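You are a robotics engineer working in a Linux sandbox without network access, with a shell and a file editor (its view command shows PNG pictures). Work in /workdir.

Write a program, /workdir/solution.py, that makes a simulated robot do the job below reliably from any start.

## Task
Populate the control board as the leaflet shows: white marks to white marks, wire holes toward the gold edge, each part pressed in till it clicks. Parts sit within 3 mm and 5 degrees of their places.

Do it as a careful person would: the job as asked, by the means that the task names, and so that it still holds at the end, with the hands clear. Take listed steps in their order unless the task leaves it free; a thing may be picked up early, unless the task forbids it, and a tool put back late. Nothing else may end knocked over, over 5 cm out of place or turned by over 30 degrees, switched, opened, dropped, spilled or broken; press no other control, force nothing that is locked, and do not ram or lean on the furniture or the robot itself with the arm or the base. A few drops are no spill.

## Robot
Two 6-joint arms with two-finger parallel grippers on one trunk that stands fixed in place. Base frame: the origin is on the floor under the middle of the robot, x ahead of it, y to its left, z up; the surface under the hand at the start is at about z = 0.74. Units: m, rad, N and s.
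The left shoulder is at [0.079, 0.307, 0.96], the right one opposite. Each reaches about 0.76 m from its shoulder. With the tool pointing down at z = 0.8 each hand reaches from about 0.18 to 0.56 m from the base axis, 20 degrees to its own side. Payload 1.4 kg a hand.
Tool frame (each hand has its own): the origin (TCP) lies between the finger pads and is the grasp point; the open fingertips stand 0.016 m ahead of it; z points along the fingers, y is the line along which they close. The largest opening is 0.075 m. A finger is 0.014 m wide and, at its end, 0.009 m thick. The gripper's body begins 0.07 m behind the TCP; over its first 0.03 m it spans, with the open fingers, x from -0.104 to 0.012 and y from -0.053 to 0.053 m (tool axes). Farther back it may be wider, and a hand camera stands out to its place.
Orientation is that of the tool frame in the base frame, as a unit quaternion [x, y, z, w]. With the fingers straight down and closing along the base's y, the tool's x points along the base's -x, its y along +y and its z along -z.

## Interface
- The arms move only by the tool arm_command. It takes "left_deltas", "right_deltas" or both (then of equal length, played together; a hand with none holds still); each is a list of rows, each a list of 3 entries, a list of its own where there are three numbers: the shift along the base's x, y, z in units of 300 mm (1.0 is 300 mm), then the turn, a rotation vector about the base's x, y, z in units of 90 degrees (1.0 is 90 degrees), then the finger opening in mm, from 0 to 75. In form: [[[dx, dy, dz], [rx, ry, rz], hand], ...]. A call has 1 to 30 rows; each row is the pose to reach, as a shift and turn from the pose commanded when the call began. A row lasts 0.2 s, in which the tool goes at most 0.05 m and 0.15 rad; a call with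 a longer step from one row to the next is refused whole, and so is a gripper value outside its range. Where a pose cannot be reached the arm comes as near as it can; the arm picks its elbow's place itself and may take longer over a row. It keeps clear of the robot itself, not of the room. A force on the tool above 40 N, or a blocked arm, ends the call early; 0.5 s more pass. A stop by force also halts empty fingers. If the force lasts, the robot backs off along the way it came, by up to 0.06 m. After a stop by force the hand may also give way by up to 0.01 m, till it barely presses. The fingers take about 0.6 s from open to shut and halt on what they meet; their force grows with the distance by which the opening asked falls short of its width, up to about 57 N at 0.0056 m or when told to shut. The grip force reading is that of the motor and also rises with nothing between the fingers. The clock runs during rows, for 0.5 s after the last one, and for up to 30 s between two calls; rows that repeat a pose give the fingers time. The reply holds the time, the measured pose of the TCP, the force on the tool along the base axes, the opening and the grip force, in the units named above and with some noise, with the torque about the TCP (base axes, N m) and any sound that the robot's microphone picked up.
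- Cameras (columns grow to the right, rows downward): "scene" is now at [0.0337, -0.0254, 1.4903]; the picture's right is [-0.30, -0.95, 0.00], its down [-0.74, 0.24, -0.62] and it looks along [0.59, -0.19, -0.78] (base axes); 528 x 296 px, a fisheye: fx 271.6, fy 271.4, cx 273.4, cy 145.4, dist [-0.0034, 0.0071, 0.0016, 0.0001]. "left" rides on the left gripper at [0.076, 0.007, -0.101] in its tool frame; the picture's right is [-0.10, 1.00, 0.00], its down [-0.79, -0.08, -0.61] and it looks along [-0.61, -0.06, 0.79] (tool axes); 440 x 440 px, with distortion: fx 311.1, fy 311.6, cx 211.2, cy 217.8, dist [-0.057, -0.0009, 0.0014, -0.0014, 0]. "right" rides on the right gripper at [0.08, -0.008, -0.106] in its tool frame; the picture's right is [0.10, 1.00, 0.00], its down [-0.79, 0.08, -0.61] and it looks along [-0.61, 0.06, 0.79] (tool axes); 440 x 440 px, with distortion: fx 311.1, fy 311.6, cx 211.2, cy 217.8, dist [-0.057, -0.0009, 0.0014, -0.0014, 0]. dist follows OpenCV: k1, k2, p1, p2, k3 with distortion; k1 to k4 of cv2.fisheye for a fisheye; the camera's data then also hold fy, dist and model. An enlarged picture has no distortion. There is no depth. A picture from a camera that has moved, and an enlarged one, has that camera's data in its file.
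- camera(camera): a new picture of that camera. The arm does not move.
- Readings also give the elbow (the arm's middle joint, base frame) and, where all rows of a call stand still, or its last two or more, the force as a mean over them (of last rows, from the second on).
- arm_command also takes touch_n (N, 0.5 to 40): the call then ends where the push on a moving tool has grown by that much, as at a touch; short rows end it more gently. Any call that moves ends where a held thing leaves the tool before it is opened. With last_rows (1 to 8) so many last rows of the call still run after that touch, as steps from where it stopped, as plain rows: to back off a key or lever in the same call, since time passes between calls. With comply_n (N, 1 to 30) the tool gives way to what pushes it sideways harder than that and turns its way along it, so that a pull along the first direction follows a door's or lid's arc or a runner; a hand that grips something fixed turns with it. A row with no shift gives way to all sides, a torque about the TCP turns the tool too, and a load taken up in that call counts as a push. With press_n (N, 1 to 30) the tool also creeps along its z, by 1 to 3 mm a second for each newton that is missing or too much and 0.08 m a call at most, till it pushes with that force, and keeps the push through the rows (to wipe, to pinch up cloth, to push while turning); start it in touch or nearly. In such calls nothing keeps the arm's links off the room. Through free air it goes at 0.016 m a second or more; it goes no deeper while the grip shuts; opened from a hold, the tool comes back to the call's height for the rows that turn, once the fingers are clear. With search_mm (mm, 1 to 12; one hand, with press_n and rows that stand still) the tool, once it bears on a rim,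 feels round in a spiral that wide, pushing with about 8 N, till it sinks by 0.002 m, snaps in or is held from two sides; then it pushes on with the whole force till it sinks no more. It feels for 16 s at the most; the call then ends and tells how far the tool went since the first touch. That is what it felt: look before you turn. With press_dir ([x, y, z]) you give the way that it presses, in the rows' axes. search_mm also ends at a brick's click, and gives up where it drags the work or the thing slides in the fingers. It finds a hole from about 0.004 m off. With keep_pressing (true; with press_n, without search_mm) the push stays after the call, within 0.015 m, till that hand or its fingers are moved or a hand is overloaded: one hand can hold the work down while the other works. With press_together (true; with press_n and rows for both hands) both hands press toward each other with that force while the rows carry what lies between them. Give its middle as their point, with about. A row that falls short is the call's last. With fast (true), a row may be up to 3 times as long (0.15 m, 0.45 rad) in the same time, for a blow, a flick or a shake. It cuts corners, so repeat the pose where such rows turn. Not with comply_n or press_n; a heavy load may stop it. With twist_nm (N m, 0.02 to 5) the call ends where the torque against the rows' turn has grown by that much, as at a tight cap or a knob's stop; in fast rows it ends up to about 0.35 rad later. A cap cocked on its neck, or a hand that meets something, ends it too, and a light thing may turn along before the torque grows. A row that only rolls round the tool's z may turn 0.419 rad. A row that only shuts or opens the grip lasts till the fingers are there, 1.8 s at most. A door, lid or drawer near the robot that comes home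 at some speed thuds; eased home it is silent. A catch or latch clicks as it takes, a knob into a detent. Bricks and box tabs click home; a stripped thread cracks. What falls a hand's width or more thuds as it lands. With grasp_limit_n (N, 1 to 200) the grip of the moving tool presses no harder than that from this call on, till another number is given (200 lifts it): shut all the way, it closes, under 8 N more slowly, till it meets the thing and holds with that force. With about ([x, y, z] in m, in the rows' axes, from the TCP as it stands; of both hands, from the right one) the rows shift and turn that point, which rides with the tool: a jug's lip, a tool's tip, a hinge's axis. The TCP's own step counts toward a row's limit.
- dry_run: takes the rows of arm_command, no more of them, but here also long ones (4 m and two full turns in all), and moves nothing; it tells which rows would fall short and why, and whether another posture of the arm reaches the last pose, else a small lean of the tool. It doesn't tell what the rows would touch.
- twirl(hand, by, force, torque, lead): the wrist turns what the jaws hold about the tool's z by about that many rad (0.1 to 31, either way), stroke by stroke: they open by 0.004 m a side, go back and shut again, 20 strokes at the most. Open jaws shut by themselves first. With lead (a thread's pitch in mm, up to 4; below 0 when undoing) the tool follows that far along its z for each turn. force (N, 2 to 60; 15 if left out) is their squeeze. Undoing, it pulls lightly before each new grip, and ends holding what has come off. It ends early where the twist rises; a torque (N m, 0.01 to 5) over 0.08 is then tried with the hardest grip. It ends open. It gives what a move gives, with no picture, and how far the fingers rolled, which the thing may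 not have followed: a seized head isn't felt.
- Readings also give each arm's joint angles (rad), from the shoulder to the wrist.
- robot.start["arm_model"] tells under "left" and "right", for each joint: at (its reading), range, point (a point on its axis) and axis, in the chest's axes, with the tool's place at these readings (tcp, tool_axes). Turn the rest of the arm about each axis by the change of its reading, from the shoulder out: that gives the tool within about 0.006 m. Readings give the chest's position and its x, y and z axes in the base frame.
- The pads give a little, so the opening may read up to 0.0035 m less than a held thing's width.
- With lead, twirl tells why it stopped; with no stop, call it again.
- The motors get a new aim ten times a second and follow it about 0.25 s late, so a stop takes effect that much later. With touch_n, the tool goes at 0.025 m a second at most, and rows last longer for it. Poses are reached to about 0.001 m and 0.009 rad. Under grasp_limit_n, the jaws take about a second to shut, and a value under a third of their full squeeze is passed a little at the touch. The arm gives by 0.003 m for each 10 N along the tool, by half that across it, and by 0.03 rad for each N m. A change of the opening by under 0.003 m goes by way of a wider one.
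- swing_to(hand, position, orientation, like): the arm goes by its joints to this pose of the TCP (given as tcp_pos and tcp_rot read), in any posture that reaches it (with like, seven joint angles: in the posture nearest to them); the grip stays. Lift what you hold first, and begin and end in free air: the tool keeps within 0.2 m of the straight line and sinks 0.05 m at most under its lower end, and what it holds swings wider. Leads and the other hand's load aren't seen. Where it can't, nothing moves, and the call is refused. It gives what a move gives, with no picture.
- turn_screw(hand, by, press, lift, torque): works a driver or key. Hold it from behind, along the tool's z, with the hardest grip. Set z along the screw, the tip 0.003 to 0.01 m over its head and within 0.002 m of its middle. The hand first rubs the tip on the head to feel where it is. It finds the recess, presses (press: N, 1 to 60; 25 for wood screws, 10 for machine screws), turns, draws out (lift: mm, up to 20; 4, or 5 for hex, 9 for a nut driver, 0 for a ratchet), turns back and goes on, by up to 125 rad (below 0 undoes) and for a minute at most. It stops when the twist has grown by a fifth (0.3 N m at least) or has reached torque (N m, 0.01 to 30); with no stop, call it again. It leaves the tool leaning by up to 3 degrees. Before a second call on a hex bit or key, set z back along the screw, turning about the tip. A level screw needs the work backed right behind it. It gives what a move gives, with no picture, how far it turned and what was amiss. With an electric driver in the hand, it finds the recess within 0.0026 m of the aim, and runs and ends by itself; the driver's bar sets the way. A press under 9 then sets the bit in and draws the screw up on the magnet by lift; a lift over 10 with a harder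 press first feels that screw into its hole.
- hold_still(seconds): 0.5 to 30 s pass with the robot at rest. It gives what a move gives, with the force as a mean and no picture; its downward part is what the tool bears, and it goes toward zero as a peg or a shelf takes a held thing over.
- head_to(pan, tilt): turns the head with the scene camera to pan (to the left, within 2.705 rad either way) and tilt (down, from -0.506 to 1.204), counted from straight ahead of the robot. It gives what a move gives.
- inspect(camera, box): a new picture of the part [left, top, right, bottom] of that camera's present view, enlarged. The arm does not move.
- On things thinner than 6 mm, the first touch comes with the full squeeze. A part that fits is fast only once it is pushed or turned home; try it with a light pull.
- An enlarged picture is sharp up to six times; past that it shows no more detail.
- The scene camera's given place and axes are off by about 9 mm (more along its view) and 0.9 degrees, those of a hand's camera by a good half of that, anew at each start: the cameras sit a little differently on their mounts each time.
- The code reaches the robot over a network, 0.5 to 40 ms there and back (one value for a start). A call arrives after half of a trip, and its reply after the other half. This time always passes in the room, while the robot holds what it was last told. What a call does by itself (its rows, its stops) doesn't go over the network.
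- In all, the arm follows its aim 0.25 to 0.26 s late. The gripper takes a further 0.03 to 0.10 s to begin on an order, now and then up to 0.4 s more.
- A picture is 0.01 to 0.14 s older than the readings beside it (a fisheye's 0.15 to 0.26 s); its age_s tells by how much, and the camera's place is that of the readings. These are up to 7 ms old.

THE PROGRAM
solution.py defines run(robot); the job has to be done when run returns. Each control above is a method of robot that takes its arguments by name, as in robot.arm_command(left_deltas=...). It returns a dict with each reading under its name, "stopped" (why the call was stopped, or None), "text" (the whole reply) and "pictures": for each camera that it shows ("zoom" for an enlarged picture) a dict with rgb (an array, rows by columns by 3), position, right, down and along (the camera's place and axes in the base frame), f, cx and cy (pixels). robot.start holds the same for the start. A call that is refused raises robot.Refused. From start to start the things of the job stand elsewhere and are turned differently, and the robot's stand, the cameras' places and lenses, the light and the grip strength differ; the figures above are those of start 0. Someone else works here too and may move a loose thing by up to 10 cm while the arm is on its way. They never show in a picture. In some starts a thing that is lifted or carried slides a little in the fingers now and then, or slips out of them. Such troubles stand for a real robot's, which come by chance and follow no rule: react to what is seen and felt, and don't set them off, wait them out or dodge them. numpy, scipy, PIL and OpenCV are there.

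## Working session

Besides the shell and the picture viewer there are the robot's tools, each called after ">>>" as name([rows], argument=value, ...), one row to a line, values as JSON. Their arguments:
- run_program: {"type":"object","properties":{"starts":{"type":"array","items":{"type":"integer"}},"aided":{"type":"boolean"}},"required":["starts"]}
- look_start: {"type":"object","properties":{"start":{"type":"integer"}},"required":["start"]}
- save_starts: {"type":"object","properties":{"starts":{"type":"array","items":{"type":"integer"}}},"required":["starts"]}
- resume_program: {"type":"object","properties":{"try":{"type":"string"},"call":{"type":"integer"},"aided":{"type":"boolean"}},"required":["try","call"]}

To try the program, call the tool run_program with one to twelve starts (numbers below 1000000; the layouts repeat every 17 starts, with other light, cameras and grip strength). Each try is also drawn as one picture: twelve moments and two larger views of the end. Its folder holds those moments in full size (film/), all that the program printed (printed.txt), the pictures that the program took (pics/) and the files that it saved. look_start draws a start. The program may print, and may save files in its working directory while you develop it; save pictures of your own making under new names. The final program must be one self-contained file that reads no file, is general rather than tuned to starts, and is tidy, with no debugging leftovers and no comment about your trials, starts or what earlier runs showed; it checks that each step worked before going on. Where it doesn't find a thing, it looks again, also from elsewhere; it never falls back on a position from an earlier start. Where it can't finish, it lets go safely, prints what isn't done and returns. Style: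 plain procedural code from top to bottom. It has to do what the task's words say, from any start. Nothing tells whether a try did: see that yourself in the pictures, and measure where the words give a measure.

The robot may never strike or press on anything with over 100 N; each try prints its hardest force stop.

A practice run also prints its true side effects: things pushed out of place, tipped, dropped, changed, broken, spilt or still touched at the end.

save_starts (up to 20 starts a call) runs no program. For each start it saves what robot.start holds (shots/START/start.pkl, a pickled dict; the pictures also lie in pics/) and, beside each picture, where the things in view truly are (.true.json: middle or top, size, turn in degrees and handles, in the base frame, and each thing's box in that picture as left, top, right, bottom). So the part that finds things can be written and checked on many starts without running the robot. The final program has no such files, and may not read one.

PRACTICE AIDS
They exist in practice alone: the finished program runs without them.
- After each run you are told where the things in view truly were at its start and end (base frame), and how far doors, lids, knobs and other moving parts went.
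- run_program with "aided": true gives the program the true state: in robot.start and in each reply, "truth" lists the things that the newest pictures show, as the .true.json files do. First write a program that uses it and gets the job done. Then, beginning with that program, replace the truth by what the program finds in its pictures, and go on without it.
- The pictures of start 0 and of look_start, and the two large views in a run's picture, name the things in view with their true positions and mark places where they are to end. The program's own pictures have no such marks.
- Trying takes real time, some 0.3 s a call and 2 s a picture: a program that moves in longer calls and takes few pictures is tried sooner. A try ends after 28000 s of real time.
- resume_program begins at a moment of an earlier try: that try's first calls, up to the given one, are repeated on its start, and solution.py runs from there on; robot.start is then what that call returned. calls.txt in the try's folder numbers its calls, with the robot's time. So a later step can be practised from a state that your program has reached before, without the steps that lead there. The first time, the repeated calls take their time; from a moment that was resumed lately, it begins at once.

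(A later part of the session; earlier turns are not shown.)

```bash
cd /workdir && cat src/30_cal.py src/40_room.py
```

```text
# ---------------------------------------------------------------- cameras and calibration

def call(name, **arguments):
    reply = getattr(S["robot"], name)(**arguments)
    if "left_tcp_pos" in reply:
        S["now"] = reply
    heard = str(reply.get("heard"))
    S["clicks"] += ("snap" in heard or "click" in heard) - ("pop" in heard)
    return reply


def enlarge(camera, middle, half):
    """An enlarged picture round a pixel of the camera's plain view, with the camera's pose as best known."""
    height, width = S["lens"][camera]["rgb"].shape[:2]
    u, v = np.clip(middle, half, [width - half, height - half]).astype(int).tolist()
    picture = call("inspect", camera=camera, box=[u - half, v - half, u + half, v + half])["pictures"]["zoom"]
    T = S["scene"] if camera == "scene" else tool(camera) @ S[camera]["mount"]
    return {"rgb": picture["rgb"], "f": picture["f"], "c": np.array([picture["cx"], picture["cy"]]), "T": T,
            "given": given_pose(picture)}


def zoom(camera, point, radius):
    """An enlarged picture that shows a ball of this radius round the point."""
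    lens = S["lens"][camera]
    d = apply(inv(S["scene"] if camera == "scene" else tool(camera) @ S[camera]["mount"]), point)
    slope = norm(d[:2]) / d[2] + 1e-9
    bent = np.arctan(slope) if camera == "scene" else slope * (1 + lens["dist"][0] * slope ** 2)
    middle = [lens["cx"], lens["cy"]] + lens["f"] * d[:2] / d[2] * bent / slope
    height, width = lens["rgb"].shape[:2]
    return enlarge(camera, middle, int(np.clip(lens["f"] * radius / norm(d), width / 12, height / 2)))


def find_board():
    """Aim the head at the bench and fix the scene camera's pose, and roughly the robot's, from the board."""
    for pan, tilt in ((0, 1.0), (0.15, 1.1), (-0.15, 0.9)):
        call("head_to", pan=pan, tilt=tilt)
        red, green, blue = cv2.split(np.float32(call("camera", camera="scene")["pictures"]["scene"]["rgb"]))
        mask = np.uint8((green > 1.3 * red) & (green > 1.15 * blue))
        count, _, stats, middles = cv2.connectedComponentsWithStats(cv2.morphologyEx(mask, cv2.MORPH_CLOSE, np.ones((7, 7))))
        if count < 2:
            continue
        view = enlarge("scene", middles[1 + stats[1:, cv2.CC_STAT_AREA].argmax()], 52)
        view["T"] = view["given"]
        middle = on_plane(view, np.array([view["rgb"].shape[1::-1]]) / 2, 0.74 - TABLE)[0]
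        view["T"] = pose(-middle) @ view["given"]
        found = register(view, spread(0.03, 0.03), 0.04)
        if found:
            S["scene"] = found[0]["T"]
            eye = S["scene"][:3, 3] - view["given"][:3, 3]
            return pose([eye[0], eye[1], TABLE - 0.74])
    return None


def calibrate(hand):
    """Fit the joints' offsets, the camera's mount and the arm's base to all of this hand's views of the board."""
    arm = S[hand]
    weight = np.diag(1 / np.repeat([0.012, 0.05, 0.012, 0.009, 0.012, 0.015], 3) ** 2)
    for rest in (3, 2, 1, 0):
        arm["offsets"] = arm["fit"][:6]
        arm["mount"] = nudge(arm["given mount"], arm["fit"][6:12])
        arm["base"] = nudge(S["base"] @ pose(CHEST), arm["fit"][12:]) @ pose(-CHEST)
        H, slope = weight.copy(), -weight @ arm["fit"]
        for q, seen, cover in arm["views"] if rest else []:
            T, axes, points = forward(hand, q + arm["offsets"] + sag(q))
            eye = T @ arm["mount"]
            J = np.zeros((6, 18))
            J[:, :6] = np.c_[axes, np.cross(axes, eye[:3, 3] - points)].T
            J[:3, 6:9] = J[3:, 9:12] = T[:3, :3]
            J[:, 12:] = np.eye(6)
            J[3:, 12:15] = np.cross(np.eye(3), eye[:3, 3] - CHEST).T
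            trust = np.linalg.inv(cover + 0.0012 ** 2 * J[:, :6] @ J[:, :6].T + spread(0.001, 0.0003))
            miss = gap(arm["base"] @ eye, seen)
            trust /= 1 + miss @ trust @ miss / 30
            H, slope = H + J.T @ trust @ J, slope + J.T @ trust @ miss
        arm["fit"] = arm["fit"] + bool(rest) * np.linalg.solve(H, slope)


def sight_board(hand, point, radius):
    """Measure the hand camera's pose from the vias round a point of the board, and make the arm's model agree."""
    arm = S[hand]
    view = zoom(hand, point, radius)
    view["screens"] = finger_screens(hand)
    known = len(arm["views"]) > 7
    found = register(view, spread(0.01, 0.003) if known else spread(0.06, 0.02), 0.009 if known else 0.04)
    if found:
        arm["views"].append((joints(hand), found[0]["T"], found[1]))
        calibrate(hand)
        model, doubt = tool(hand) @ arm["mount"], spread(0.002, 0.001)
        best = nudge(model, doubt @ np.linalg.solve(doubt + found[1], gap(model, found[0]["T"])))
        arm["base"] = best @ inv(model) @ arm["base"]
    return bool(found)


def sight_near(hand, point):
    """Sight the board close to a point, or farther inward if too few vias show there."""
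    return any(sight_board(hand, point * [share, share, 0], radius) for share, radius in ((0.8, 0.06), (0.6, 0.11), (0.3, 0.08)))


def finger_screens(hand):
    half = S["now"][hand + "_finger_gap"] / 2
    return [(SHAPES[name], tool(hand) @ pose(s * half * Y), 0.0012) for name, s in (("finger +", 1), ("finger -", -1))]


def looking_at(hand, point, distance, R):
    """The tool's pose, turned by R, from which the camera sees the point ahead of the fingers."""
    return pose(point) @ R @ pose(-S[hand]["mount"][:3, 3] - distance * np.array([-0.4, 0, 0.92]))


def learn_arm(hand):
    """Look at the board in postures that differ as much as they can; tells whether enough of these views served."""
    chance, point = np.random.default_rng(1), 0.02 * SIDE[hand] * Y
    poses = np.array([looking_at(hand, point, chance.uniform(0.2, 0.33), pose(R=rot(np.r_[chance.normal(0, 0.35, 2), 0]))
                                 @ turn(Z, chance.uniform(-180, 180)) @ DOWN) for _ in range(600)])
    rays = (poses @ S[hand]["mount"])[:, :3, 3] - point
    poses = poses[(room(hand, poses) > 0.2) & (clearance(poses, 0.075, 2) > 0.06) & (rays[:, 2] > 0.7 * norm(rays))]
    angles, done = joints_for(hand, poses) * [2, 2, 2, 1.5, 1.5, 0.6], []
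    for count in (10, 4, 4):
        chosen = [] if done else [norm(angles - angles.mean(0)).argmin()]
        while len(chosen) < count:
            chosen.append(norm(angles[:, None] - angles[done + chosen]).min(1).argmax())
        while chosen:
            done.append(min(chosen, key=lambda i: norm(joints_for(hand, poses[i]) - joints(hand))))
            chosen.remove(done[-1])
            if travel(hand, poses[done[-1]], 0.04):
                sight_board(hand, point, 0.085)
        if len(S[hand]["views"]) > 7:
            return True
    return False


def set_up(robot):
    start = robot.start
    S.update(robot=robot, now=start, lens=start["pictures"], scene=np.eye(4), clicks=0, loose=[],
             fixed=[{"name": "frame", "T": np.eye(4)}])
    for hand in SIDE:
        mount = inv(read_pose(hand)) @ given_pose(start["pictures"][hand])
        S[hand] = {"base": np.eye(4), "offsets": np.zeros(6), "fit": np.zeros(18), "views": [], "mount": mount,
                   "given mount": mount, "opening": 75, "held": None, "give": 0.004, "aim": joints(hand)}


# ---------------------------------------------------------------- room for the gripper

MAP_CORNER, MAP_CELLS = np.array([-0.5, -0.85]), (1000, 1700)


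def along(corners, step):
    corners = np.array(corners, float)
    return np.vstack([np.linspace(a, b, int(np.ceil(norm(b - a) / step)), endpoint=False)
                      for a, b in zip(corners, corners[1:])] + [corners[-1:]])


def gripper_points():
    """Points on the gripper: x, y, z with the fingers shut, the finger they ride on, and which swollen map they use."""
    tips = [(x, y * s, z, s, 0) for x, z in along([(6.5, -12), (6.5, 15.5), (-7.5, 15.5), (-36, 1)], 4.7)
            for y in (1.5, 6.5, 11.5) for s in (1, -1)]
    roots = [(x, y * s, z, s, 1) for edge in ([(-40, -3), (-95, -48)], [(3, -20), (3, -70)]) for x, z in along(edge, 12)
             for y in (5, 12 - z / 5) for s in (1, -1)]
    body = [(x, y, -70, 0, 3) for x in np.linspace(-97, 5, 6) for y in (-46, -23, 0, 23, 46)]
    camera = [(x, y, z, 0, 3) for x, z in ((25, -112), (45, -112), (70, -106), (90, -103), (99, -115), (90, -133)) for y in (-10, 10)]
    wrist = [(x, y, z, 0, 3) for z in (-120, -160, -200) for x, y in ((-80, 0), (-8, 0), (-44, 36), (-44, -36))]
    return np.array(tips + roots + body + camera + wrist) * [0.001, 0.001, 0.001, 1, 1]


GRIPPER = gripper_points()
SLACK = 0.035 * np.maximum(norm(GRIPPER[:, :3:2] - [0, 0.0155]) - 0.008, 0)


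def map_heights(but=None):
    """Map the height of all that is known, but for one thing, swollen sideways by 2, 5, 8, ... mm."""
    heights = np.full(MAP_CELLS, -0.2, np.float32)
    heights[round((-0.152 - MAP_CORNER[0]) * 1000):] = TABLE
    things = S["fixed"] + S["loose"] + [{"name": name, "T": T} for name, T in [*SOCKETS.values(), ("trunk", S["base"])]]
    hulls = [apply(thing["T"], hull) for thing in things if thing is not but for hull in SHAPES[thing["name"]]["hulls"]]
    for hull in sorted(hulls, key=lambda hull: hull[:, 2].max()):
        cells = cv2.convexHull(np.int32((hull[:, 1::-1] - MAP_CORNER[::-1]) * 16000))
        cv2.fillConvexPoly(heights, cells, hull[:, 2].max(), shift=4)
    maps = [cv2.dilate(heights, np.ones((3, 3)))]
    for _ in range(5):
        maps.append(cv2.dilate(maps[-1], cv2.getStructuringElement(cv2.MORPH_ELLIPSE, (7, 7))))
    S["heights"] = np.array(maps)


def height_under(points, swell):
    cells = np.int32((points[..., :2] - MAP_CORNER) * 1000 + 0.5)
    return S["heights"].take((swell * MAP_CELLS[0] + cells[..., 0]) * MAP_CELLS[1] + cells[..., 1], mode="clip")


def clearance(T, width, swell=0, slack=1):
    """How far the gripper at the poses T (n, 4, 4), with its fingers this far apart, stays over the bench."""
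    local = np.c_[GRIPPER[:, :3], np.ones(len(GRIPPER)), GRIPPER[:, 3] / 2].astype(np.float32)
    frames = np.concatenate([T[:, :3], T[:, :3, 1:2] * np.reshape(width, (-1, 1, 1))], 2).astype(np.float32)
    points = local @ frames.transpose(0, 2, 1)
    return (points[..., 2] - slack * SLACK - height_under(points, GRIPPER[:, 4].astype(int) + swell)).min(1)


# ---------------------------------------------------------------- moving the arms

STIFFNESS = np.array([80, 80, 80, 10, 10, 10])  # N m per rad


def play(q):
    """How far (rad) each motor's aim must be ahead of its joint to overcome the friction."""
    return np.array([2.7, 7.3 + 9 * np.sin(q[1]), 6.5, 3.7, 1.9, 3.6]) / 1000


def rows_to(hand, aims):
    """The rows that send the motors' aim through these joint angles; a turn may grow past half a circle."""
    start, spin, rows = forward(hand, S[hand]["aim"])[0], np.zeros(3), []
    for aim in aims:
        d = gap(start, forward(hand, aim)[0])
        spin = min(d[:3], d[:3] * (1 - 2 * np.pi / (norm(d[:3]) + 1e-9)), key=lambda other: norm(other - spin))
        rows.append([(d[3:] / 0.3).tolist(), (spin / (np.pi / 2)).tolist(), S[hand]["opening"]])
    return {hand + "_deltas": rows}


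def command(hand, aims, **options):
    """Send the aim on its way; in a compliant call the robot adds no trim of its own. Tells whether it got through."""
    arm, rows = S[hand], []
    aims = np.clip(aims, LOW + 0.005, HIGH - 0.005)
    for a, b in zip([arm["aim"], *aims], aims):
        step = gap(forward(hand, a)[0], forward(hand, b)[0])
        rows += list(np.linspace(a, b, 2 + int(max(norm(step[:3]) / 0.135, norm(step[3:]) / 0.044)))[1:])
    for first in range(0, len(rows), 25):
        reply = call("arm_command", **rows_to(hand, rows[first:first + 25]), comply_n=30, **options)
        if reply["stopped"] or "out of reach" in reply["text"]:
            arm["aim"] = joints(hand)
            return False
        arm["aim"] = rows[first:first + 25][-1]
    return True


def follow(hand, path, pace=0.032, free=True):
    """Lead the joints through these angles, ahead of them by their play; tells whether they got through.

    Unless the way is known to be free, the aim is remembered where it is, however far the arm stays behind it.
    """
    if not np.isfinite(path).all():
        return False
    arm, q = S[hand], along([joints(hand), *path], 0.02)
    poses = [forward(hand, angles)[0] for angles in q]
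    steps = np.array([np.zeros(6)] + [gap(A, B) for A, B in zip(poses, poses[1:])])
    time = np.cumsum(np.maximum(norm(steps[:, :3]) / 0.105, norm(steps[:, 3:]) / pace)) + 1e-9
    rows = np.arange(1, time[-1] + 3.2)
    paces = np.cumsum(np.minimum(1, 0.4 * np.minimum(rows, rows[::-1] - 0.6)))
    way = np.clip((arm["aim"] - q[0]) / play(q[0]), -1, 1)
    aims, last, lead = [], q[0], arm["aim"] - q[0]
    for row, t in enumerate(paces / paces[-1] * time[-1]):
        angles = np.array([np.interp(t, time, column) for column in q.T])
        moved = abs(angles - last) > 0.0011
        way, last = np.where(moved, np.sign(angles - last), way), np.where(moved, angles, last)
        lead = lead + (way * play(angles) - lead) * (0.7 if row + 1 < len(paces) else 1)
        aims.append(angles + lead)
    if not command(hand, aims):
        return False
    if free:
        now = joints(hand)
        arm["aim"] = now + np.where(abs(now - q[0]) > 0.003, lead, np.clip(arm["aim"] - now, -play(now), play(now)))
    return True


def lifted(hand, q, level):
    """The joint angles with the tool raised to at least this level: straight up if it can, or else by the shoulder."""
    T = tool_at(hand, q)
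    rise = max(0, level - T[2, 3])
    if room(hand, raised(T, rise)) > 0.02:
        return joints_for(hand, raised(T, rise))
    return q - np.eye(6)[1] * rise / max(0.2, norm((T[:3, 3] - apply(S[hand]["base"], [0.06, 0.3 * SIDE[hand], 0]))[:2]))


def path_clearance(hand, q):
    poses = np.array([tool_at(hand, angles) for angles in along(q, 0.05)])
    least = clearance(poses, S[hand]["opening"] / 1000, 2).min()
    if S[hand]["held"]:
        corners = apply(inv(S[hand]["held"]["grasp"]), SHAPES[S[hand]["held"]["name"]]["corners"][::3])
        points = corners @ poses[:, :3, :3].transpose(0, 2, 1) + poses[:, None, :3, 3]
        least = min(least, (points[..., 2] - height_under(points, 3)).min())
    return least


def travel(hand, T, margin=0.012):
    """Go to T by the lowest clear way: up, across and down."""
    for _ in range(3):
        ends, paths = [joints(hand), joints_for(hand, T)], []
        lowest = min(tool(hand)[2, 3], T[2, 3])
        for level in lowest + np.arange(0, 0.2, 0.015):
            for between in ([], [np.array([ends[0][0] / 2 + ends[1][0] / 2, 0.4, 1.8, 1.2, 1.57, ends[0][5] / 2 + ends[1][5] / 2])]):
                path = [lifted(hand, q, level) for q in [ends[0], *between, ends[1]]]
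                paths.append((path_clearance(hand, path), path))
                if paths[-1][0] > margin:
                    break
            if paths[-1][0] > margin:
                break
        if follow(hand, [*max(paths, key=lambda path: path[0])[1], ends[1]]):
            return True
    return False


def glide(hand, T, pace=0.015, free=True):
    """Go straight from where the tool is measured to T."""
    start = tool(hand)
    return follow(hand, [joints_for(hand, nudge(start, share * gap(start, T))) for share in (0.25, 0.5, 0.75, 1)], pace, free)


def settle(hand, T, across=0.0007, upright=0.0015, tries=8):
    """Go to T, and try again while the tool is measured too far off it."""
    for ease in 1 + 0.08 * np.arange(tries):
        glide(hand, T)
        miss = gap(tool(hand), T) / ease
        if norm(miss[3:5]) < across and abs(miss[5]) < upright and norm(miss[:3]) < 0.02:
            return


def rise(hand, height):
    level = tool(hand)[2, 3] + height
    for _ in range(3):
        if tool(hand)[2, 3] < level - 0.006:
            glide(hand, tool_at(hand, lifted(hand, joints(hand), level)), 0.01)


def strain(hand, point, force):
    """How far (rad) the motors' aim must be ahead of the joints for the tool to push at this point with this force."""
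    _, axes, points = forward(hand, joints(hand))
    return np.cross(axes, apply(inv(S[hand]["base"]), point) - points) @ force / STIFFNESS


def set_fingers(hand, millimetres, **options):
    S[hand]["opening"] = float(np.clip(millimetres, 0, 75))
    return command(hand, [S[hand]["aim"]], **options)


def park(hand):
    """Take the arm aside, out of the other's way and out of the scene camera's view of the table."""
    side = SIDE[hand]
    q = backward(hand, pose([0.14, side * 0.56, 1.0]) @ turn(Z, side * 75) @ DOWN)
    if norm(joints(hand) - q) > 0.15:
        if "heights" in S:
            travel(hand, tool_at(hand, q))
        else:
            follow(hand, [q])
```

```bash
cd /workdir && cat src/50_plan.py src/22_solids.py
```

```text
# ---------------------------------------------------------------- grasps
# A grasp is the tool's pose in the part's frame.

# The boxes on which the fingers may lie (mm): the axes along which they may close, the box's size, the height of its
# middle, its turn about x (degrees) and what it costs to use it.
GRIPS = {"long chip": [((0, 1), (16, 52, 6), 7.3, 0, 0)], "short chip": [((0, 1), (16, 36.8, 6), 7.3, 0, 0)],
         "capacitor": [((0,), (18, 18, 16), 23, 0, 0), ((0,), (18, 18, 16), 26, 0, 0), ((0,), (18, 18, 16), 34, 0, 0.1)],
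         "relay": [((0, 1), (21, 28, 24), 17.5, 0, 0)],
         "fuse": [((0, 1), (6, 19, 9), 15.5, 0, 0), ((1,), (6, 20, 19), 10, 90, 1),
                  ((1,), (6, 26, 8), 10, 50, 3), ((1,), (6, 26, 8), 10, -50, 3)],
         "grey plug": [((0, 1), (15, 22.3, 15), 14.5, 0, 0)], "green plug": [((0, 1), (15, 32.5, 15), 14.5, 0, 0)],
         "spacer": [((0,), (12, 12, 13), 15.3, 0, 0)], "display": [((0, 1), (28, 62, 6.5), 7.35, 0, 0)]}
PAD = np.array([(x, 0, z) for x in np.linspace(-7.5, 6.5, 15) for z in np.linspace(0.5, 15.5, 16)])
REGRASP = 3


@functools.cache
def grasps_of(name):
    """All grasps of a part, with their widths and how much worse each is than a deep one."""
    found = []
    for axes, size, height, twist, flaw in GRIPS.get(name) or GRIPS[kind(name)]:
        for axis, quarter in itertools.product(axes, range(4)):
            closing = np.eye(3)[axis]
            down = rot(closing * quarter * np.pi / 2) @ -Z
            extent = abs(down @ size)
            for sign, tilt, share in itertools.product((1, -1), range(-55, 56, 5), (1, 0.75, 0.6)):
                depth, z = share * min(extent - 0.6, 16), rot(closing * np.radians(tilt)) @ down
                if name in ROUND and quarter % 2 and depth < extent / 2 + 2:
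                    continue
                R = np.c_[np.cross(sign * closing, z), sign * closing, z]
                pad = PAD @ R.T
                sunk = pad @ down - (pad @ down).max() + depth
                shift = down * (sunk[sunk > 0].mean() - extent / 2) - pad[sunk > 0].mean(0)
                found.append((at(0, 0, height) @ turn(X, twist) @ pose(shift / 1000, R), size[axis] / 1000,
                              flaw + (1.5 + 3 * (extent < 7 and kind(name) == "fuse")) * (1 - share) + 0.4 * (size[axis] > 35)))
    return [np.array(column) for column in zip(*found)]


def alike(name, T, grasped):
    """The poses (..., k, 4, 4) that look the same as T, as far as that makes a difference to a grasp or a placing."""
    step = 15 if name in ROUND else 360 if grasped else SYMMETRY.get(kind(name), 360)
    return np.asarray(T)[..., None, :, :] @ np.array([turn(Z, degrees) for degrees in range(0, 360, step)])


def tightness(T, widths):
    """0 where the gripper has room to spare, 1 where it has little, 4 where it barely fits, and else infinite."""
    costs, tight = np.zeros(len(T)), np.arange(len(T))
    for cost, less, swell, slack in ((1, 0, 1, 1), (4, 0, 0, 1), (np.inf, 0.0035, 0, 0)):
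        tight = tight[clearance(T[tight], widths[tight] - less, swell, slack) < 0.0002]
        costs[tight] = cost
    return costs


def pose_costs(hand, poses, grasps, widths, exact=False):
    """What it costs (n, m) to hold a part at each of the poses with each of the grasps; infinite where it can't be.

    With exact the part is to be seated: the display can't be held by its ends then, as the spacers' pegs stand there.
    """
    up = poses[:, 2, :3]
    costs = np.full((len(poses), len(grasps)), np.inf)
    i, j = np.nonzero((abs(up @ grasps[:, :3, 1].T) < 0.2) & (up @ grasps[:, :3, 2].T < -0.5) & ~(exact & (widths > 0.05)))
    T = poses[i] @ grasps[j]
    free = np.minimum(room(hand, T), room(hand, raised(T, 0.03)) + 0.02)
    i, j, T, free = (values[free > 0.04] for values in (i, j, T, free))
    for first in range(0, len(T), 4000):
        k = slice(first, first + 4000)
        costs[i[k], j[k]] = (0.8 * tightness(T[k], widths[j[k]]) + (1.5 + 2 * exact) * (1 + T[k, 2, 2]) + 20 * T[k, 2, 1] ** 2
                             + (2 + exact) * np.maximum(0, 1 - free[k] / 0.3) ** 2)
    return costs


def blade_angle(grasps):
    """How far (degrees) a held part's underside points from along the fingers toward the camera's side."""
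    return np.degrees(np.arctan2(-grasps[..., 2, 0], -grasps[..., 2, 2]))


def wipe(hand, start, end, hinge=0.0125 * Z, reach=0.0155):
    """The tool's poses that swing a fuse's blades from one angle to another on a wall of an empty socket, or None.

    The fuse turns about the hinge, a point of the tool that lies at reach from the blades' tips.
    """
    way = np.sign(start - end)
    for tilt in sorted(range(-10, 51, 5), key=lambda tilt: abs(tilt - 0.6 * start - 0.4 * end)):
        slant = np.radians(np.linspace(start, end, 7) - tilt)
        height = reach * np.cos(np.maximum(way * slant, 0)) + 0.002
        ahead = way * 0.0085 + np.where(way * slant > 0, reach * np.sin(slant), (height - 0.006) * np.tan(slant))
        for wall in ("J6", "J4") if abs(start - tilt) < 43 else ():
            path = np.array([SOCKETS[wall][1] @ pose([x, 0, z]) @ turn(Y, -tilt) @ DOWN @ pose(-hinge) for x, z in zip(ahead, height)])
            if min(room(hand, path).min(), room(hand, raised(path, 0.03)).min()) > 0.1 and clearance(path, 0.019, 0, 0).min() > -0.003:
                return path
    return None


def after_pivot(hand, goal):
    """The cost of seating a fuse after a pivot, and the best angle of its blades."""
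    grasps, widths, flaws = grasps_of("fuse")
    costs = pose_costs(hand, alike("fuse", goal, False), grasps, widths, True).min(0) + flaws
    costs += np.where((abs(blade_angle(grasps) - 25) < 16) & (widths == 0.019), abs(blade_angle(grasps) - 20) / 50, np.inf)
    return costs.min(), blade_angle(grasps[costs.argmin()])


def seating_costs(hand, name, goal, grasps, widths):
    """What it costs to seat a part from each grasp; a fuse that is held by its ends may be pivoted first."""
    costs = pose_costs(hand, alike(name, goal, False), grasps, widths, True).min(0)
    if kind(name) == "fuse":
        (cost, end), angles = after_pivot(hand, goal), blade_angle(grasps)
        can = (widths == 0.019) & (angles > end) & (angles < 81) & (grasps[:, 2, 3] + 0.0125 * grasps[:, 2, 2] > 0.012)
        costs = np.where(can & (wipe(hand, 80, end) is not None), np.minimum(costs, cost + 0.7 + abs(angles - 73) / 50), costs)
    return costs


def layovers(name, up):
    """Poses in which a part can rest on free table to be gripped anew; up is its present upward axis."""
    body, faces = SHAPES[name], RESTS[kind(name)]
    spots = np.array([(x, y, TABLE) for x in np.arange(-0.1, 0.24, 0.02) for y in np.arange(-0.44, 0.45, 0.02)])
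    ring = np.array([(r * np.cos(a), r * np.sin(a), 0) for r in np.linspace(0, body["radius"], 4) for a in np.arange(16) * np.pi / 8])
    spots = spots[(abs(height_under(spots[:, None] + ring, 4) - TABLE) < 0.001).all(1)]
    crowd = (height_under(spots[:, None] + ring * 0.07 / body["radius"], 5) > TABLE + 0.001).mean(1)
    chosen = []
    for spot in spots[np.argsort(crowd + 1.5 * abs(spots[:, 1] - S["base"][1, 3]) + 2 * abs(spots[:, 0] - S["base"][0, 3] - 0.42))]:
        if len(chosen) < 20 and all(norm(spot - other) > 0.07 for other in chosen):
            chosen.append(spot)
    if name == "capacitor":
        faces = (3,)
    elif resting(name, faces[0])[2, :3] @ up > 0.7 or kind(name) == "fuse" and abs(up[0]) > 0.7:
        faces = faces[:1]
    return np.array([pose(spot) @ turn(Z, yaw) @ resting(name, face) for spot in chosen for face in faces
                     for yaw in range(0, 360, 360 if name in ROUND and face in (0, 5) else 30)])


def leaning(name, T):
    """The poses (..., k, 4, 4) in which a part may be let go to come to rest at T: a capacitor may lean on an end."""
    leans = [np.eye(4)] + [at(0, -9, end) @ turn(X, degrees * (1 if end else -1)) @ at(0, 9, -end)
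                           for end in (0, 46) for degrees in (15, 30, 42) if name == "capacitor"]
    return np.asarray(T)[..., None, :, :] @ np.array(leans)


def holding_costs(hand, name, poses, grasps, widths):
    poses = alike(name, poses, True)
    return pose_costs(hand, poses.reshape(-1, 4, 4), grasps, widths).reshape(*poses.shape[:2], -1).min(1)


def ways_on(name, goal, up):
    """Layovers, the cost of finishing from each, and for each hand the cost of finishing from each grasp."""
    grasps, widths, flaws = grasps_of(name)
    stops = layovers(name, up)
    holding = np.array([holding_costs(hand, name, stops, grasps, widths) for hand in SIDE])
    onward = np.array([seating_costs(hand, name, goal, grasps, widths) for hand in SIDE])
    for _ in range(3):
        rest = REGRASP + (holding + (onward + flaws)[:, None]).min((0, 2))
        onward = np.minimum(onward, (holding + rest[:, None]).min(1))
    return stops, rest, onward


def toppling_costs(name, grasps):
    """What it costs to lay a capacitor down from a grasp that doesn't let it lie level; other parts can't be."""
    slant = np.minimum(abs(blade_angle(grasps) + 38), abs(blade_angle(grasps) - 142))
    return np.where((slant < 41) & (name == "capacitor"), REGRASP + 0.5 + slant / 30, np.inf)


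def reachable(hand, T):
    """Ask the robot whether the arm would get to T without meeting its own body."""
    q = joints_for(hand, T)
    path = [*np.linspace(joints(hand), lifted(hand, q, 0.2), 12)[1:], lifted(hand, q, T[2, 3] + 0.04), q]
    return f"{len(path)} (" not in call("dry_run", **rows_to(hand, path))["text"]


def grasp_choices(thing, goal):
    """The ways to take a loose part on toward its goal, the best first: cost, hand, the tool's pose and the width."""
    name = thing["name"]
    map_heights(but=thing)
    grasps, widths, flaws = grasps_of(name)
    poses = alike(name, thing["T"], True)
    picking = np.array([pose_costs(hand, poses, grasps, widths) + flaws for hand in SIDE])
    onward = np.array([seating_costs(hand, name, goal, grasps, widths) for hand in SIDE])
    costs = picking + np.minimum(onward, toppling_costs(name, grasps))[:, None]
    if costs.min() > REGRASP + 1 + 3 * (name == "capacitor"):
        costs = np.minimum(costs, picking + ways_on(name, goal, thing["T"][2, :3])[2][:, None])
    order = np.unravel_index(np.argsort(costs, axis=None)[:40], costs.shape)
    return [(costs[h, k, g], list(SIDE)[h], poses[k] @ grasps[g], widths[g]) for h, k, g in zip(*order) if costs[h, k, g] < np.inf]


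# ---------------------------------------------------------------- shapes made of convex solids (sizes in mm)

def block(x, y, z, paint, soft=0, bevel=(0, 0, 0, 0), depth=0):
    """A box between the limits x, y, z with edges rounded by soft; its top is drawn in by bevel (-x, +x, -y, +y)."""
    x, y, z = (np.add(sorted(limits), [soft, -soft]) for limits in (x, y, z))
    points = [(a, b, c) for a in x for b in y for c in (z[0], z[1] - depth)]
    points += [(a, b, z[1]) for a in x + [bevel[0], -bevel[1]] for b in y + [bevel[2], -bevel[3]]]
    return np.array(points), paint, soft


def drum(x, y, rings, paint, soft=0):
    """An upright solid of revolution from (radius, height) pairs."""
    angles = np.arange(24) * np.pi / 12
    return np.array([(x + r * np.cos(a), y + r * np.sin(a), z) for r, z in rings for a in angles]), paint, soft


def both(half):
    return -half, half


def shape(*solids, grain=1.3):
    """Sample the solids' edges (point, direction, the two faces' normals) and faces (point, normal)."""
    planes, edges, softs, faces, paints = [], [], [], [], []
    chance = np.random.default_rng(0)
    for points, paint, soft in solids:
        hull = ConvexHull(points)
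        sides, side = np.unique(np.round(hull.equations, 5) + 0.0, axis=0, return_inverse=True)
        planes.append((sides - [0, 0, 0, 0.7 * soft]) * [1, 1, 1, 0.001])
        for i, corners in enumerate(points[hull.simplices]):
            for k, j in enumerate(hull.neighbors[i]):
                a, b = np.delete(corners, k, 0)
                count = round(norm(b - a) / grain + 0.3 * (len(sides) > 20)) if side[i] < side[j] else 0
                edges += [(a + (b - a) * (n + 0.5) / count, (b - a) / norm(b - a), *sides[side[[i, j]], :3])
                          for n in range(count)]
                softs += [soft] * count
            area = norm(np.cross(corners[1] - corners[0], corners[2] - corners[0])) / 2
            normal = sides[side[i], :3]
            for weights in chance.dirichlet([1, 1, 1], int(area / (1.5 * grain) ** 2 + chance.random())):
                faces.append((weights @ corners + soft * normal, normal))
                paints.append(paint)
    faces = np.reshape(faces, (-1, 2, 3)) * [[0.001], [1]]
    bare = np.all([((faces[:, 0] + 5e-5 * faces[:, 1]) @ p[:, :3].T + p[:, 3]).max(1) > 0 for p in planes], 0)
    hulls = [(points + soft * np.sign(points - points.mean(0))) / 1000 for points, _, soft in solids]
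    corners = np.vstack(hulls)
    return {"planes": [p for p, hull in zip(planes, hulls) if np.ptp(hull, axis=0).min() > 0.0009], "hulls": hulls,
            "edges": np.reshape(edges, (-1, 4, 3)) * [[0.001], [1], [1], [1]], "soft": np.array(softs) / 1000,
            "faces": faces[bare], "paints": np.array(paints)[bare], "corners": corners,
            "middle": (corners.min(0) + corners.max(0)) / 2, "radius": norm(np.ptp(corners, axis=0)) / 2}


def hides(body, T, eye, points, margin):
    """Which points the body at T, swollen by margin, hides from the eye."""
    eye, points, hidden = apply(inv(T), eye), apply(inv(T), points), np.zeros(len(points), bool)
    for planes in body["planes"]:
        near = planes[:, :3] @ eye + planes[:, 3] - margin
        far = planes[:, :3] @ points.T + planes[:, 3:] - margin
        front = near > 0
        if front.any() and (far[front].max(0) < 0).any():
            t = near[:, None] / (near[:, None] - far + 1e-12)
            enter = np.where(far[front] < 0, t[front], 2).max(0)
            hidden |= enter < np.where(far[~front] > 0, t[~front], 1).min(0, initial=1)
    return hidden


def in_sight(view, body, T, points):
    eye, pixels = view["T"][:3, 3], project(view, points)
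    clear = ((pixels > 4) & (pixels < np.array(view["rgb"].shape[1::-1]) - 5)).all(1) & ((points - eye) @ view["T"][:3, 2] > 0)
    for other, place, margin in [(body, T, -0.00015)] + view.get("screens", []):
        if clear.any():
            clear[clear] = ~hides(other, place, eye, points[clear], margin)
    return clear


def outline(view, body, T, most=400):
    """The visible points on the creases and the silhouette of the body at T, with the edges' normals in the picture."""
    point, along, a, b = body["edges"].transpose(1, 0, 2)
    ray = apply(inv(T), view["T"][:3, 3]) - point
    lean_a, lean_b = (a * ray).sum(1, keepdims=True), (b * ray).sum(1, keepdims=True)
    rim = lean_a * lean_b < 0
    crease = (np.minimum(lean_a, lean_b) > 0.1 * norm(ray)[:, None]) & ((a * b).sum(1, keepdims=True) < 0.92)
    keep = np.flatnonzero(rim | crease)
    keep = keep[::1 + len(keep) // most]
    bulge = np.where(rim, a * abs(lean_b) + b * abs(lean_a), a + b)[keep]
    points = apply(T, point[keep] + bulge / norm(bulge)[:, None] * body["soft"][keep, None])
    clear = in_sight(view, body, T, points)
    points = points[clear]
    way = project(view, points + 1e-4 * along[keep][clear] @ T[:3, :3].T) - project(view, points)
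    return points, way[:, ::-1] * [1, -1] / (norm(way)[:, None] + 1e-12), keep[clear]


# ---------------------------------------------------------------- fitting shapes to pictures

def softened(view, step):
    """The picture's tones, blurred for samples that lie step pixels apart."""
    tones = view.setdefault("tones", {})
    if step not in tones:
        tones[step] = cv2.GaussianBlur(16 * np.sqrt(np.float32(view["rgb"]) + 6), (0, 0), 0.7 * step)
    return tones[step]


def edges_near(view, pixels, normals, step):
    """The offsets (pixels) and the strengths (0 to 1) of the edges that cross each normal."""
    offsets = np.arange(-9, 10) * step
    places = (pixels[:, None, None] + offsets[:, None, None] * normals[:, None, None]
              + step * np.array([-3, -1.5, 0, 1.5, 3])[:, None] * (normals[:, ::-1] * [1, -1])[:, None, None])
    places = np.float32(places).reshape(len(pixels), -1, 2)
    profile = cv2.remap(softened(view, step), places, None, cv2.INTER_LINEAR, borderMode=cv2.BORDER_REPLICATE)
    profile = profile.reshape(len(pixels), len(offsets), -1, 3).mean(2)
    slope = norm(profile[:, 2:] - profile[:, :-2])
    before, here, after = slope[:, :-2], slope[:, 1:-1], slope[:, 2:]
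    peak = (here > before) & (here >= after)
    fine = np.where(peak, (before - after) / (2 * (before + after - 2 * here) - 1e-9), 0)
    return offsets[2:-2] + step * fine, peak * here ** 2 / (here ** 2 + 5.0 ** 2)


def fit_shape(view, body, T, doubt, steps=(4, 2, 1, 1), prior=None):
    """Move the body from T till its edges lie on those of the picture; doubt is the covariance about the prior.

    Gives its pose, the covariance, and the share of its visible edges that the picture bears out.
    """
    prior, weight = T if prior is None else prior, np.linalg.inv(doubt)
    for step in steps:
        points, normals, _ = outline(view, body, T)
        if len(points) < 12:
            return T, doubt, 0
        offsets, strengths = edges_near(view, project(view, points), normals, step)
        J = (normals[:, :, None] * pixel_slopes(view, points, T[:3, 3])).sum(1)
        d, start, share = np.zeros(6), gap(prior, T), min(1, 40 / len(points))
        for width in step * np.array([3, 2.5, 2, 1.5, 1.2, 1, 0.8, 0.8]):
            miss = offsets - (J @ d)[:, None]
            like = strengths * np.exp(-0.5 * (miss / width) ** 2)
            trust = share * like * like.max(1, keepdims=True) / (like.sum(1, keepdims=True) + 0.05) / (0.8 * step) ** 2
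            H = J.T @ (J * trust.sum(1, keepdims=True)) + weight
            d = d + np.linalg.solve(H, J.T @ (trust * miss).sum(1) - weight @ (start + d))
        T = nudge(T, d)
    return T, np.linalg.inv(H), (strengths * np.exp(-0.5 * (miss / (1.5 * step)) ** 2)).max(1).mean()
```

```bash
cd /workdir && cat dev/fuse1.py dev/fuse2.py dev/ed.py dev/x1.py; ls runs | tail -20; cat src/26_find.py | head -120
```

```text
exec(open('/workdir/dev/vis.py').read())
from pic import files
def gather(runs):
    out=[]
    for run in runs:
        F,L=files(run); lay=pickle.load(open('/workdir/tmp/layouts.pkl','rb'))[int(run.split('start')[1])%17]; B=np.r_[lay['board'],0.7553]
        for e in L[:-1]:
            if 'note' in e and 'fitted' in e['note'] and 'fuse' in e['note']['part'] and L[e['n']]['name']=='camera' and 'truth' in L[e['n']]:
                n=L[e['n']]; h=e['args']['camera']; S[h]=n['arms'][h]; name=e['note']['part']
                S['now']=[x for x in L[:e['n']] if 'left_tcp_pos' in x][-1]; Tt=tool(h)
                T=Tt@e['note']['fitted']; m=apply(T,[0,0,0.01])
                ts=[t for t in n['truth'] if 'fuse' in t['name']]
                if not ts: continue
                t=min(ts,key=lambda t:norm(np.array(t['centre'])-B-m)); c=np.array(t['centre'])-B
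                tl=np.degrees(np.arctan2(-Tt[2,0],-Tt[2,2])); est=blade_angle(inv(e['note']['fitted'])); pr=blade_angle(inv(e['note']['prior']))
                p=e['pics']['zoom']; v={'rgb':np.ascontiguousarray(cv2.imread(F[e['n']])[...,::-1]),'f':p['f'],'c':np.array([p['cx'],p['cy']]),'T':S[h]['mount'],
                   'screens':[(f,inv(Tt)@U,mg) for f,U,mg in finger_screens(h)]}
                out.append(dict(run=run,n=e['n'],view=v,Tt=Tt,prior=e['note']['prior'],fitted=e['note']['fitted'],c=apply(inv(Tt),c),opts=(tl+t['tilt'],tl-t['tilt']),est=est,pr=pr,name=name,gap=S['now'][h+'_finger_gap'],z=c[2],x=c[0]))
    return out
if __name__=='__main__':
    O=gather(['025_start%d'%s for s in (7,10,11,13)])
    for i,o in enumerate(O): print(i,o['run'],o['n'],np.round(o['opts']),'est %.0f'%o['est'],np.round(o['c']*1e3,1),np.round(apply(o['fitted'],[0,0,.01])*1e3,1))
    pickle.dump(O,open('/workdir/tmp/fuse1.pkl','wb'))
    mont([draw(o['view'],[],1,1.4) for o in O],'/workdir/tmp/a.png',6,320)
exec(open('/workdir/dev/fuse1.py').read().split("if __name__")[0])
O=pickle.load(open('/workdir/tmp/fuse1.pkl','rb'))
ang=[-4,-4,28,28,-33,-43,18,18,36,25,25,24,22,21,26,25,12,12]
def truthpose(o,a,seed):
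    R=(turn(Y,a)@turn(X,180))[:3,:3]
    T=pose([0,0,0],R); c=o['c']*[1,0,1]
    return pose(c-R@[0,0,0.01],R)
obs=[]
for i in (0,2,3,6,8,9,10,11,12,13,14,15,16,17):
    o=O[i]; T=truthpose(o,ang[i],0); 
    eye=o['view']['T'][:3,3]; r=T[:3,3]-eye; r/=norm(r)
    D=np.zeros((6,6)); D[:3,:3]=np.diag([.015,.02,.015])**2; D[3:,3:]=0.002**2*np.eye(3)-(0.002**2-0.0003**2)*np.outer(r,r)
    T=fit_shape(o['view'],SHAPES['red fuse'],T,D,(6,3,2))[0]
    print(i,round(blade_angle(inv(T))),ang[i],np.round((apply(T,[0,0,.01])-o['c'])*1e3,1))
    obs.append([o['view'],T])
def b(p): return [block(both(p['t']),both(p['w']),(p['lo'],p['hi']),'red',1),*(block(both(p['bt']),(p['bi']*s,p['bo']*s),(p['tip'],p['lo']),'metal') for s in (1,-1))]
p=dict(t=3,w=9.5,lo=7,hi=20,bt=.5,bi=2.4,bo=7.4,tip=0)
p=fit_dims(b,p,obs,['t','w','lo','hi','bi','bo','tip'],steps=(3,2,2,1,1,1),doubt=spread(0.02,0.0004))
def draw2(v,B,T,k=3):
    im=cv2.resize(np.uint8(255*(v['rgb'][...,::-1]/255.)**0.6),None,fx=k,fy=k,interpolation=cv2.INTER_CUBIC)
    P=project(v,outline(v,B,T)[0])
    for q in P: cv2.circle(im,tuple(np.int32(((q+0.5)*k-0.5)*16).tolist()),24,(255,255,0),-1,cv2.LINE_AA,4)
    c=np.int32(P.mean(0)*k); return im[max(0,c[1]-330):c[1]+330,c[0]-330:c[0]+330]
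mont([draw2(v,shape(*b(p)),T) for v,T in [obs[i] for i in (0,1,3,4,5,10,12,7)]],'/workdir/tmp/a.png',4,480)
def sub(p,*pairs):
    p='/workdir/'+p; s=open(p).read()
    for a,b in pairs:
        assert s.count(a)==1,(p,a,s.count(a))
        s=s.replace(a,b)
    open(p,'w').write(s)
def between(p,a,b,new):
    p='/workdir/'+p; s=open(p).read(); i=s.index(a); j=s.index(b,i) if b else len(s)
    open(p,'w').write(s[:i]+new+s[j:])

def restore(robot, run, n):
    import pickle
    d = pickle.load(open("/workdir/runs/%s/log.pkl" % run, "rb"))
    S.update(pickle.loads(d["S"])); S["robot"] = robot
    e = d["log"][n - 1]; nxt = d["log"][min(n, len(d["log"]) - 1)]
    S["now"] = robot.start if "left_tcp_pos" in robot.start else [x for x in d["log"][:n] if "left_tcp_pos" in x][-1]
    for h in SIDE: S[h].update(nxt["arms"][h])
    S["clicks"] = 0
    map_heights()
def tr(hand, tag, **k):
    call("camera", camera=hand); t = [t for t in LOG[-1].get("truth", []) if "fuse" in t["name"] and t["centre"][2] > 0.75]
    B = np.r_[np.round((-S["base"][:2, 3] - [0.34, 0.02]) / 0.05) * 0.05 + [0.34, 0.02], 0.756]
    T = tool(hand)
    dbg(tag, **k, gap=S["now"][hand + "_finger_gap"] * 1e3, grip=S["now"][hand + "_finger_force"], felt=np.array(S["now"][hand + "_ft_force"]), tip=apply(T, [-0.0045, 0, 0.0139]) * 1e3, tool=np.degrees(np.arctan2(T[2, 0], -T[2, 2])),
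        fuse=[(np.round((np.array(x["centre"]) - B) * 1e3).tolist(), x.get("tilt")) for x in t])
def run(robot):
    restore(robot, "023_start10", 90)
    hand = "right"; arm = S[hand]; hinge = np.array([-0.0045, 0, 0.0139])
    tr(hand, "start")
    for limit in (10, 5, 1):
        set_fingers(hand, 0, grasp_limit_n=limit); call("hold_still", seconds=1); tr(hand, "limit", limit=limit)
    P = lambda x, z, tilt=45: pose([x / 1000, -0.096, z / 1000]) @ turn(Y, -tilt) @ DOWN @ pose(-hinge)
    settle(hand, P(83, 15.5), 0.0015, 0.001, 4); tr(hand, "ready")
    for force in (0, 2, 4, 6, 8, 10, 12):
        T = P(77, 15.5)
        lead = np.clip((joints_for(hand, T) - joints_for(hand, P(82, 15.5))) / 0.002, -1, 1) * play(joints(hand))
        aim = joints_for(hand, T) + lead + strain(hand, apply(T, hinge) - 0.012 * Z, -force * X)
        command(hand, [*np.linspace(arm["aim"], aim, 4)[1:], aim])
        tr(hand, "push", force=force)
        if apply(tool(hand), hinge)[0] < 0.068: break
019_start23
020_start23
020_start6
021_start0
021_start11
021_start3
021_start7
022_start0
022_start10
022_start13
022_start7
023_start10
023_start11
023_start13
023_start7
024_start10
025_start10
025_start11
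025_start13
025_start7


# ---------------------------------------------------------------- finding a part in a picture

# Each paint's limits of lightness, of red against green and of blue against both: logarithms, with the table at 0.
PAINTS = {"black": ((-3, -0.62), (-0.5, 0.1), (-0.2, 0.15)), "white": ((-0.45, 1), (0.02, 0.09), (-0.02, 0.14)),
          "grey": ((-0.8, 0.3), (0, 0.05), (0.02, 0.09)), "metal": ((-0.6, 1), (-0.08, 0.1), (-0.1, 0.15)),
          "orange": ((-1.3, 0.3), (0.38, 0.72), (-1.4, -0.45)), "red": ((-1.4, 0.2), (0.55, 1.4), (-0.7, -0.15)),
          "yellow": ((-1.1, 0.4), (0.05, 0.28), (-1.6, -0.55)), "purple": ((-1.3, 0.3), (0.2, 0.65), (0.25, 0.7)),
          "green": ((-1.3, 0.3), (-0.8, -0.3), (-0.2, 0.05)), "blue": ((-1.7, 0), (-0.5, -0.1), (0.4, 1.3)),
          "lime": ((-0.6, 0.3), (-0.12, 0), (-0.6, -0.3))}
GRAIN = 0.0006


def colours(rgb):
    """Lightness and two hues of each pixel, measured against the table's."""
    tones = np.log(cv2.GaussianBlur(np.float32(rgb), (0, 0), 0.7) + 12) @ np.float32([[1, 3, -1.5], [1, -3, -1.5], [1, 0, 3]]) / 3
    plain = tones[::3, ::3].reshape(-1, 3)
    middle, width = np.array([5, -0.04, -0.16]), np.array([1, 0.12, 0.2])
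    for shrink in (1, 0.6, 0.3):
        near = (abs(plain - middle) < shrink * width).all(1)
        middle = np.median(plain[near], 0) if near.sum() > 30 else middle
    return tones - np.float32(middle)


def painted(tones, paint):
    """How well (0 to 1) each pixel agrees with the paint."""
    low, high = np.float32(PAINTS[paint]).T
    beyond = tones - np.minimum(np.maximum(tones, low), high)
    return np.exp(beyond * beyond @ np.float32(-0.5 / np.array([0.12, 0.03, 0.04]) ** 2))


def cut_out(view, point, radius):
    """The view round a point at a fixed scale, with a stack of maps: edges in eight directions, then the paints."""
    depth = apply(inv(view["T"]), point)[2]
    k, size = depth / view["f"] / GRAIN, 2 * int(radius / GRAIN)
    shift = size / 2 - k * project(view, point)
    sharp = cv2.GaussianBlur(view["rgb"], (0, 0), max(0.1, 0.4 / k - 0.3))
    rgb = cv2.warpAffine(sharp, np.c_[k * np.eye(2), shift], (size, size), borderMode=cv2.BORDER_REPLICATE)
    patch = {"rgb": rgb, "f": k * view["f"], "c": k * view["c"] + shift, "T": view["T"]}
    dx, dy = (cv2.Sobel(softened(patch, 1), -1, *order, scale=0.25) for order in ((1, 0), (0, 1)))
    power = [(dx * np.cos(a) + dy * np.sin(a)) ** 2 @ np.ones(3, np.float32) for a in np.float32(np.arange(8) * np.pi / 8)]
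    maps = [cv2.dilate(np.maximum(power[i] - power[i - 4], 0) / (power[i] + 30), np.ones((3, 3))) for i in range(8)]
    tones = colours(rgb)
    patch["maps"] = np.array([cv2.GaussianBlur(edge, (0, 0), 0.8) for edge in maps] + [painted(tones, paint) for paint in PAINTS])
    return patch


def main_paint(body):
    if "main" not in body:
        paints, counts = np.unique(body["paints"][body["paints"] != "any"], return_counts=True)
        body["main"] = paints[counts.argmax()]
    return body["main"]


def likeness(patch, body, T, shifts):
    """How well (up to 1) the patch shows the body at T, for each of some shifts in pixels."""
    points, normals, _ = outline(patch, body, T, 160)
    ray = apply(inv(T), patch["T"][:3, 3]) - body["middle"]
    seen = np.flatnonzero((body["faces"][:, 1] @ ray > 0.2 * norm(ray)) & (body["paints"] != "any"))
    seen = seen[::1 + len(seen) // 200]
    seen = seen[in_sight(patch, body, T, apply(T, body["faces"][seen, 0]))]
    if len(points) < 12 or len(seen) < 6:
        return np.zeros(len(shifts))
    layers = np.round(np.arctan2(normals[:, 1], normals[:, 0]) * 8 / np.pi) % 8
    terms = [(project(patch, points), layers, np.full(len(points), 0.5 / len(points)))]
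    paints, which, counts = np.unique(body["paints"][seen], return_inverse=True, return_counts=True)
    layers = np.array([8 + list(PAINTS).index(paint) for paint in paints])
    weights = 0.5 * counts ** 0.4 / (counts ** 0.4).sum() / counts
    terms.append((project(patch, apply(T, body["faces"][seen, 0])), layers[which], weights[which]))
    if main_paint(body) not in ("white", "grey"):
        rim = cv2.convexHull(np.float32(project(patch, apply(T, body["corners"]))))[:, 0]
        turns = np.linspace(0, 1, 32, endpoint=False)
        lengths = np.cumsum(norm(rim - np.roll(rim, 1, 0)))
        rim = np.stack([np.interp(turns, lengths / lengths[-1], column, period=1) for column in rim.T], 1)
        outward = (np.roll(rim, -1, 0) - np.roll(rim, 1, 0))[:, ::-1] * [1, -1]
        terms.append((rim + 5 * outward / norm(outward)[:, None], np.full(32, 8 + list(PAINTS).index(main_paint(body))),
                      np.full(32, -0.3 / 32)))
    (pixels, layers, weights), size = map(np.concatenate, zip(*terms)), len(patch["rgb"])
    index = np.int32(np.round(pixels) @ [1, size] + layers * size * size)
    return np.float32(weights) @ patch["maps"].take(index[:, None] + np.int32(shifts @ [1, size]), mode="clip")


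def resting(name, face):
    """The pose of a part that rests with one of six faces on z = 0, its middle over the origin."""
    R = turn(*[(X, 0), (Y, 90), (Y, -90), (X, 90), (X, -90), (X, 180)][face])
    corners = apply(R, SHAPES[name]["corners"])
    return pose(-np.r_[apply(R, SHAPES[name]["middle"])[:2], corners[:, 2].min()]) @ R


def locate(view, name, point, reach, poses, doubt):
    """Look for a part within reach of the line of sight to a point; poses gives its ways to lie, the height included.

    Gives the likeness (up to 1) and the pose of the best fit.
    """
    body = SHAPES[name]
    patch = cut_out(view, point, reach + body["radius"] + 0.008)
    steps = np.arange(-int(reach / GRAIN / 2), int(reach / GRAIN / 2) + 1) * 2
    shifts, middle, guesses = np.stack(np.meshgrid(steps, steps), -1).reshape(-1, 2), project(patch, point), []
    for T in poses:
        own = apply(T, body["middle"])
        scores = likeness(patch, body, pose(on_plane(patch, middle[None], own[2])[0] - own) @ T, shifts)
        guesses.append((scores.max(), pose(on_plane(patch, middle + shifts[[scores.argmax()]], own[2])[0] - own) @ T))
    guesses.sort(key=lambda guess: -guess[0])
    if guesses[0][0] < 0.5:
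        return guesses[0]
    tried, fits, patch["screens"] = [], [], view.get("screens", [])
    for score, T in guesses:
        if len(tried) < 3 and score > guesses[0][0] - 0.08 and all(norm(gap(T, other)[:3]) > 0.3 for other in tried):
            tried.append(T)
            T = fit_shape(patch, body, T, doubt, (2, 1))[0]
            T, _, edges = fit_shape(view, body, T, doubt, (2, 1) if view["f"] > 1.5 * patch["f"] else (1,))
            fits.append((0.7 * likeness(patch, body, T, np.zeros((1, 2), int))[0] + 0.3 * edges, T))
    return max(fits, key=lambda fit: fit[0])
```

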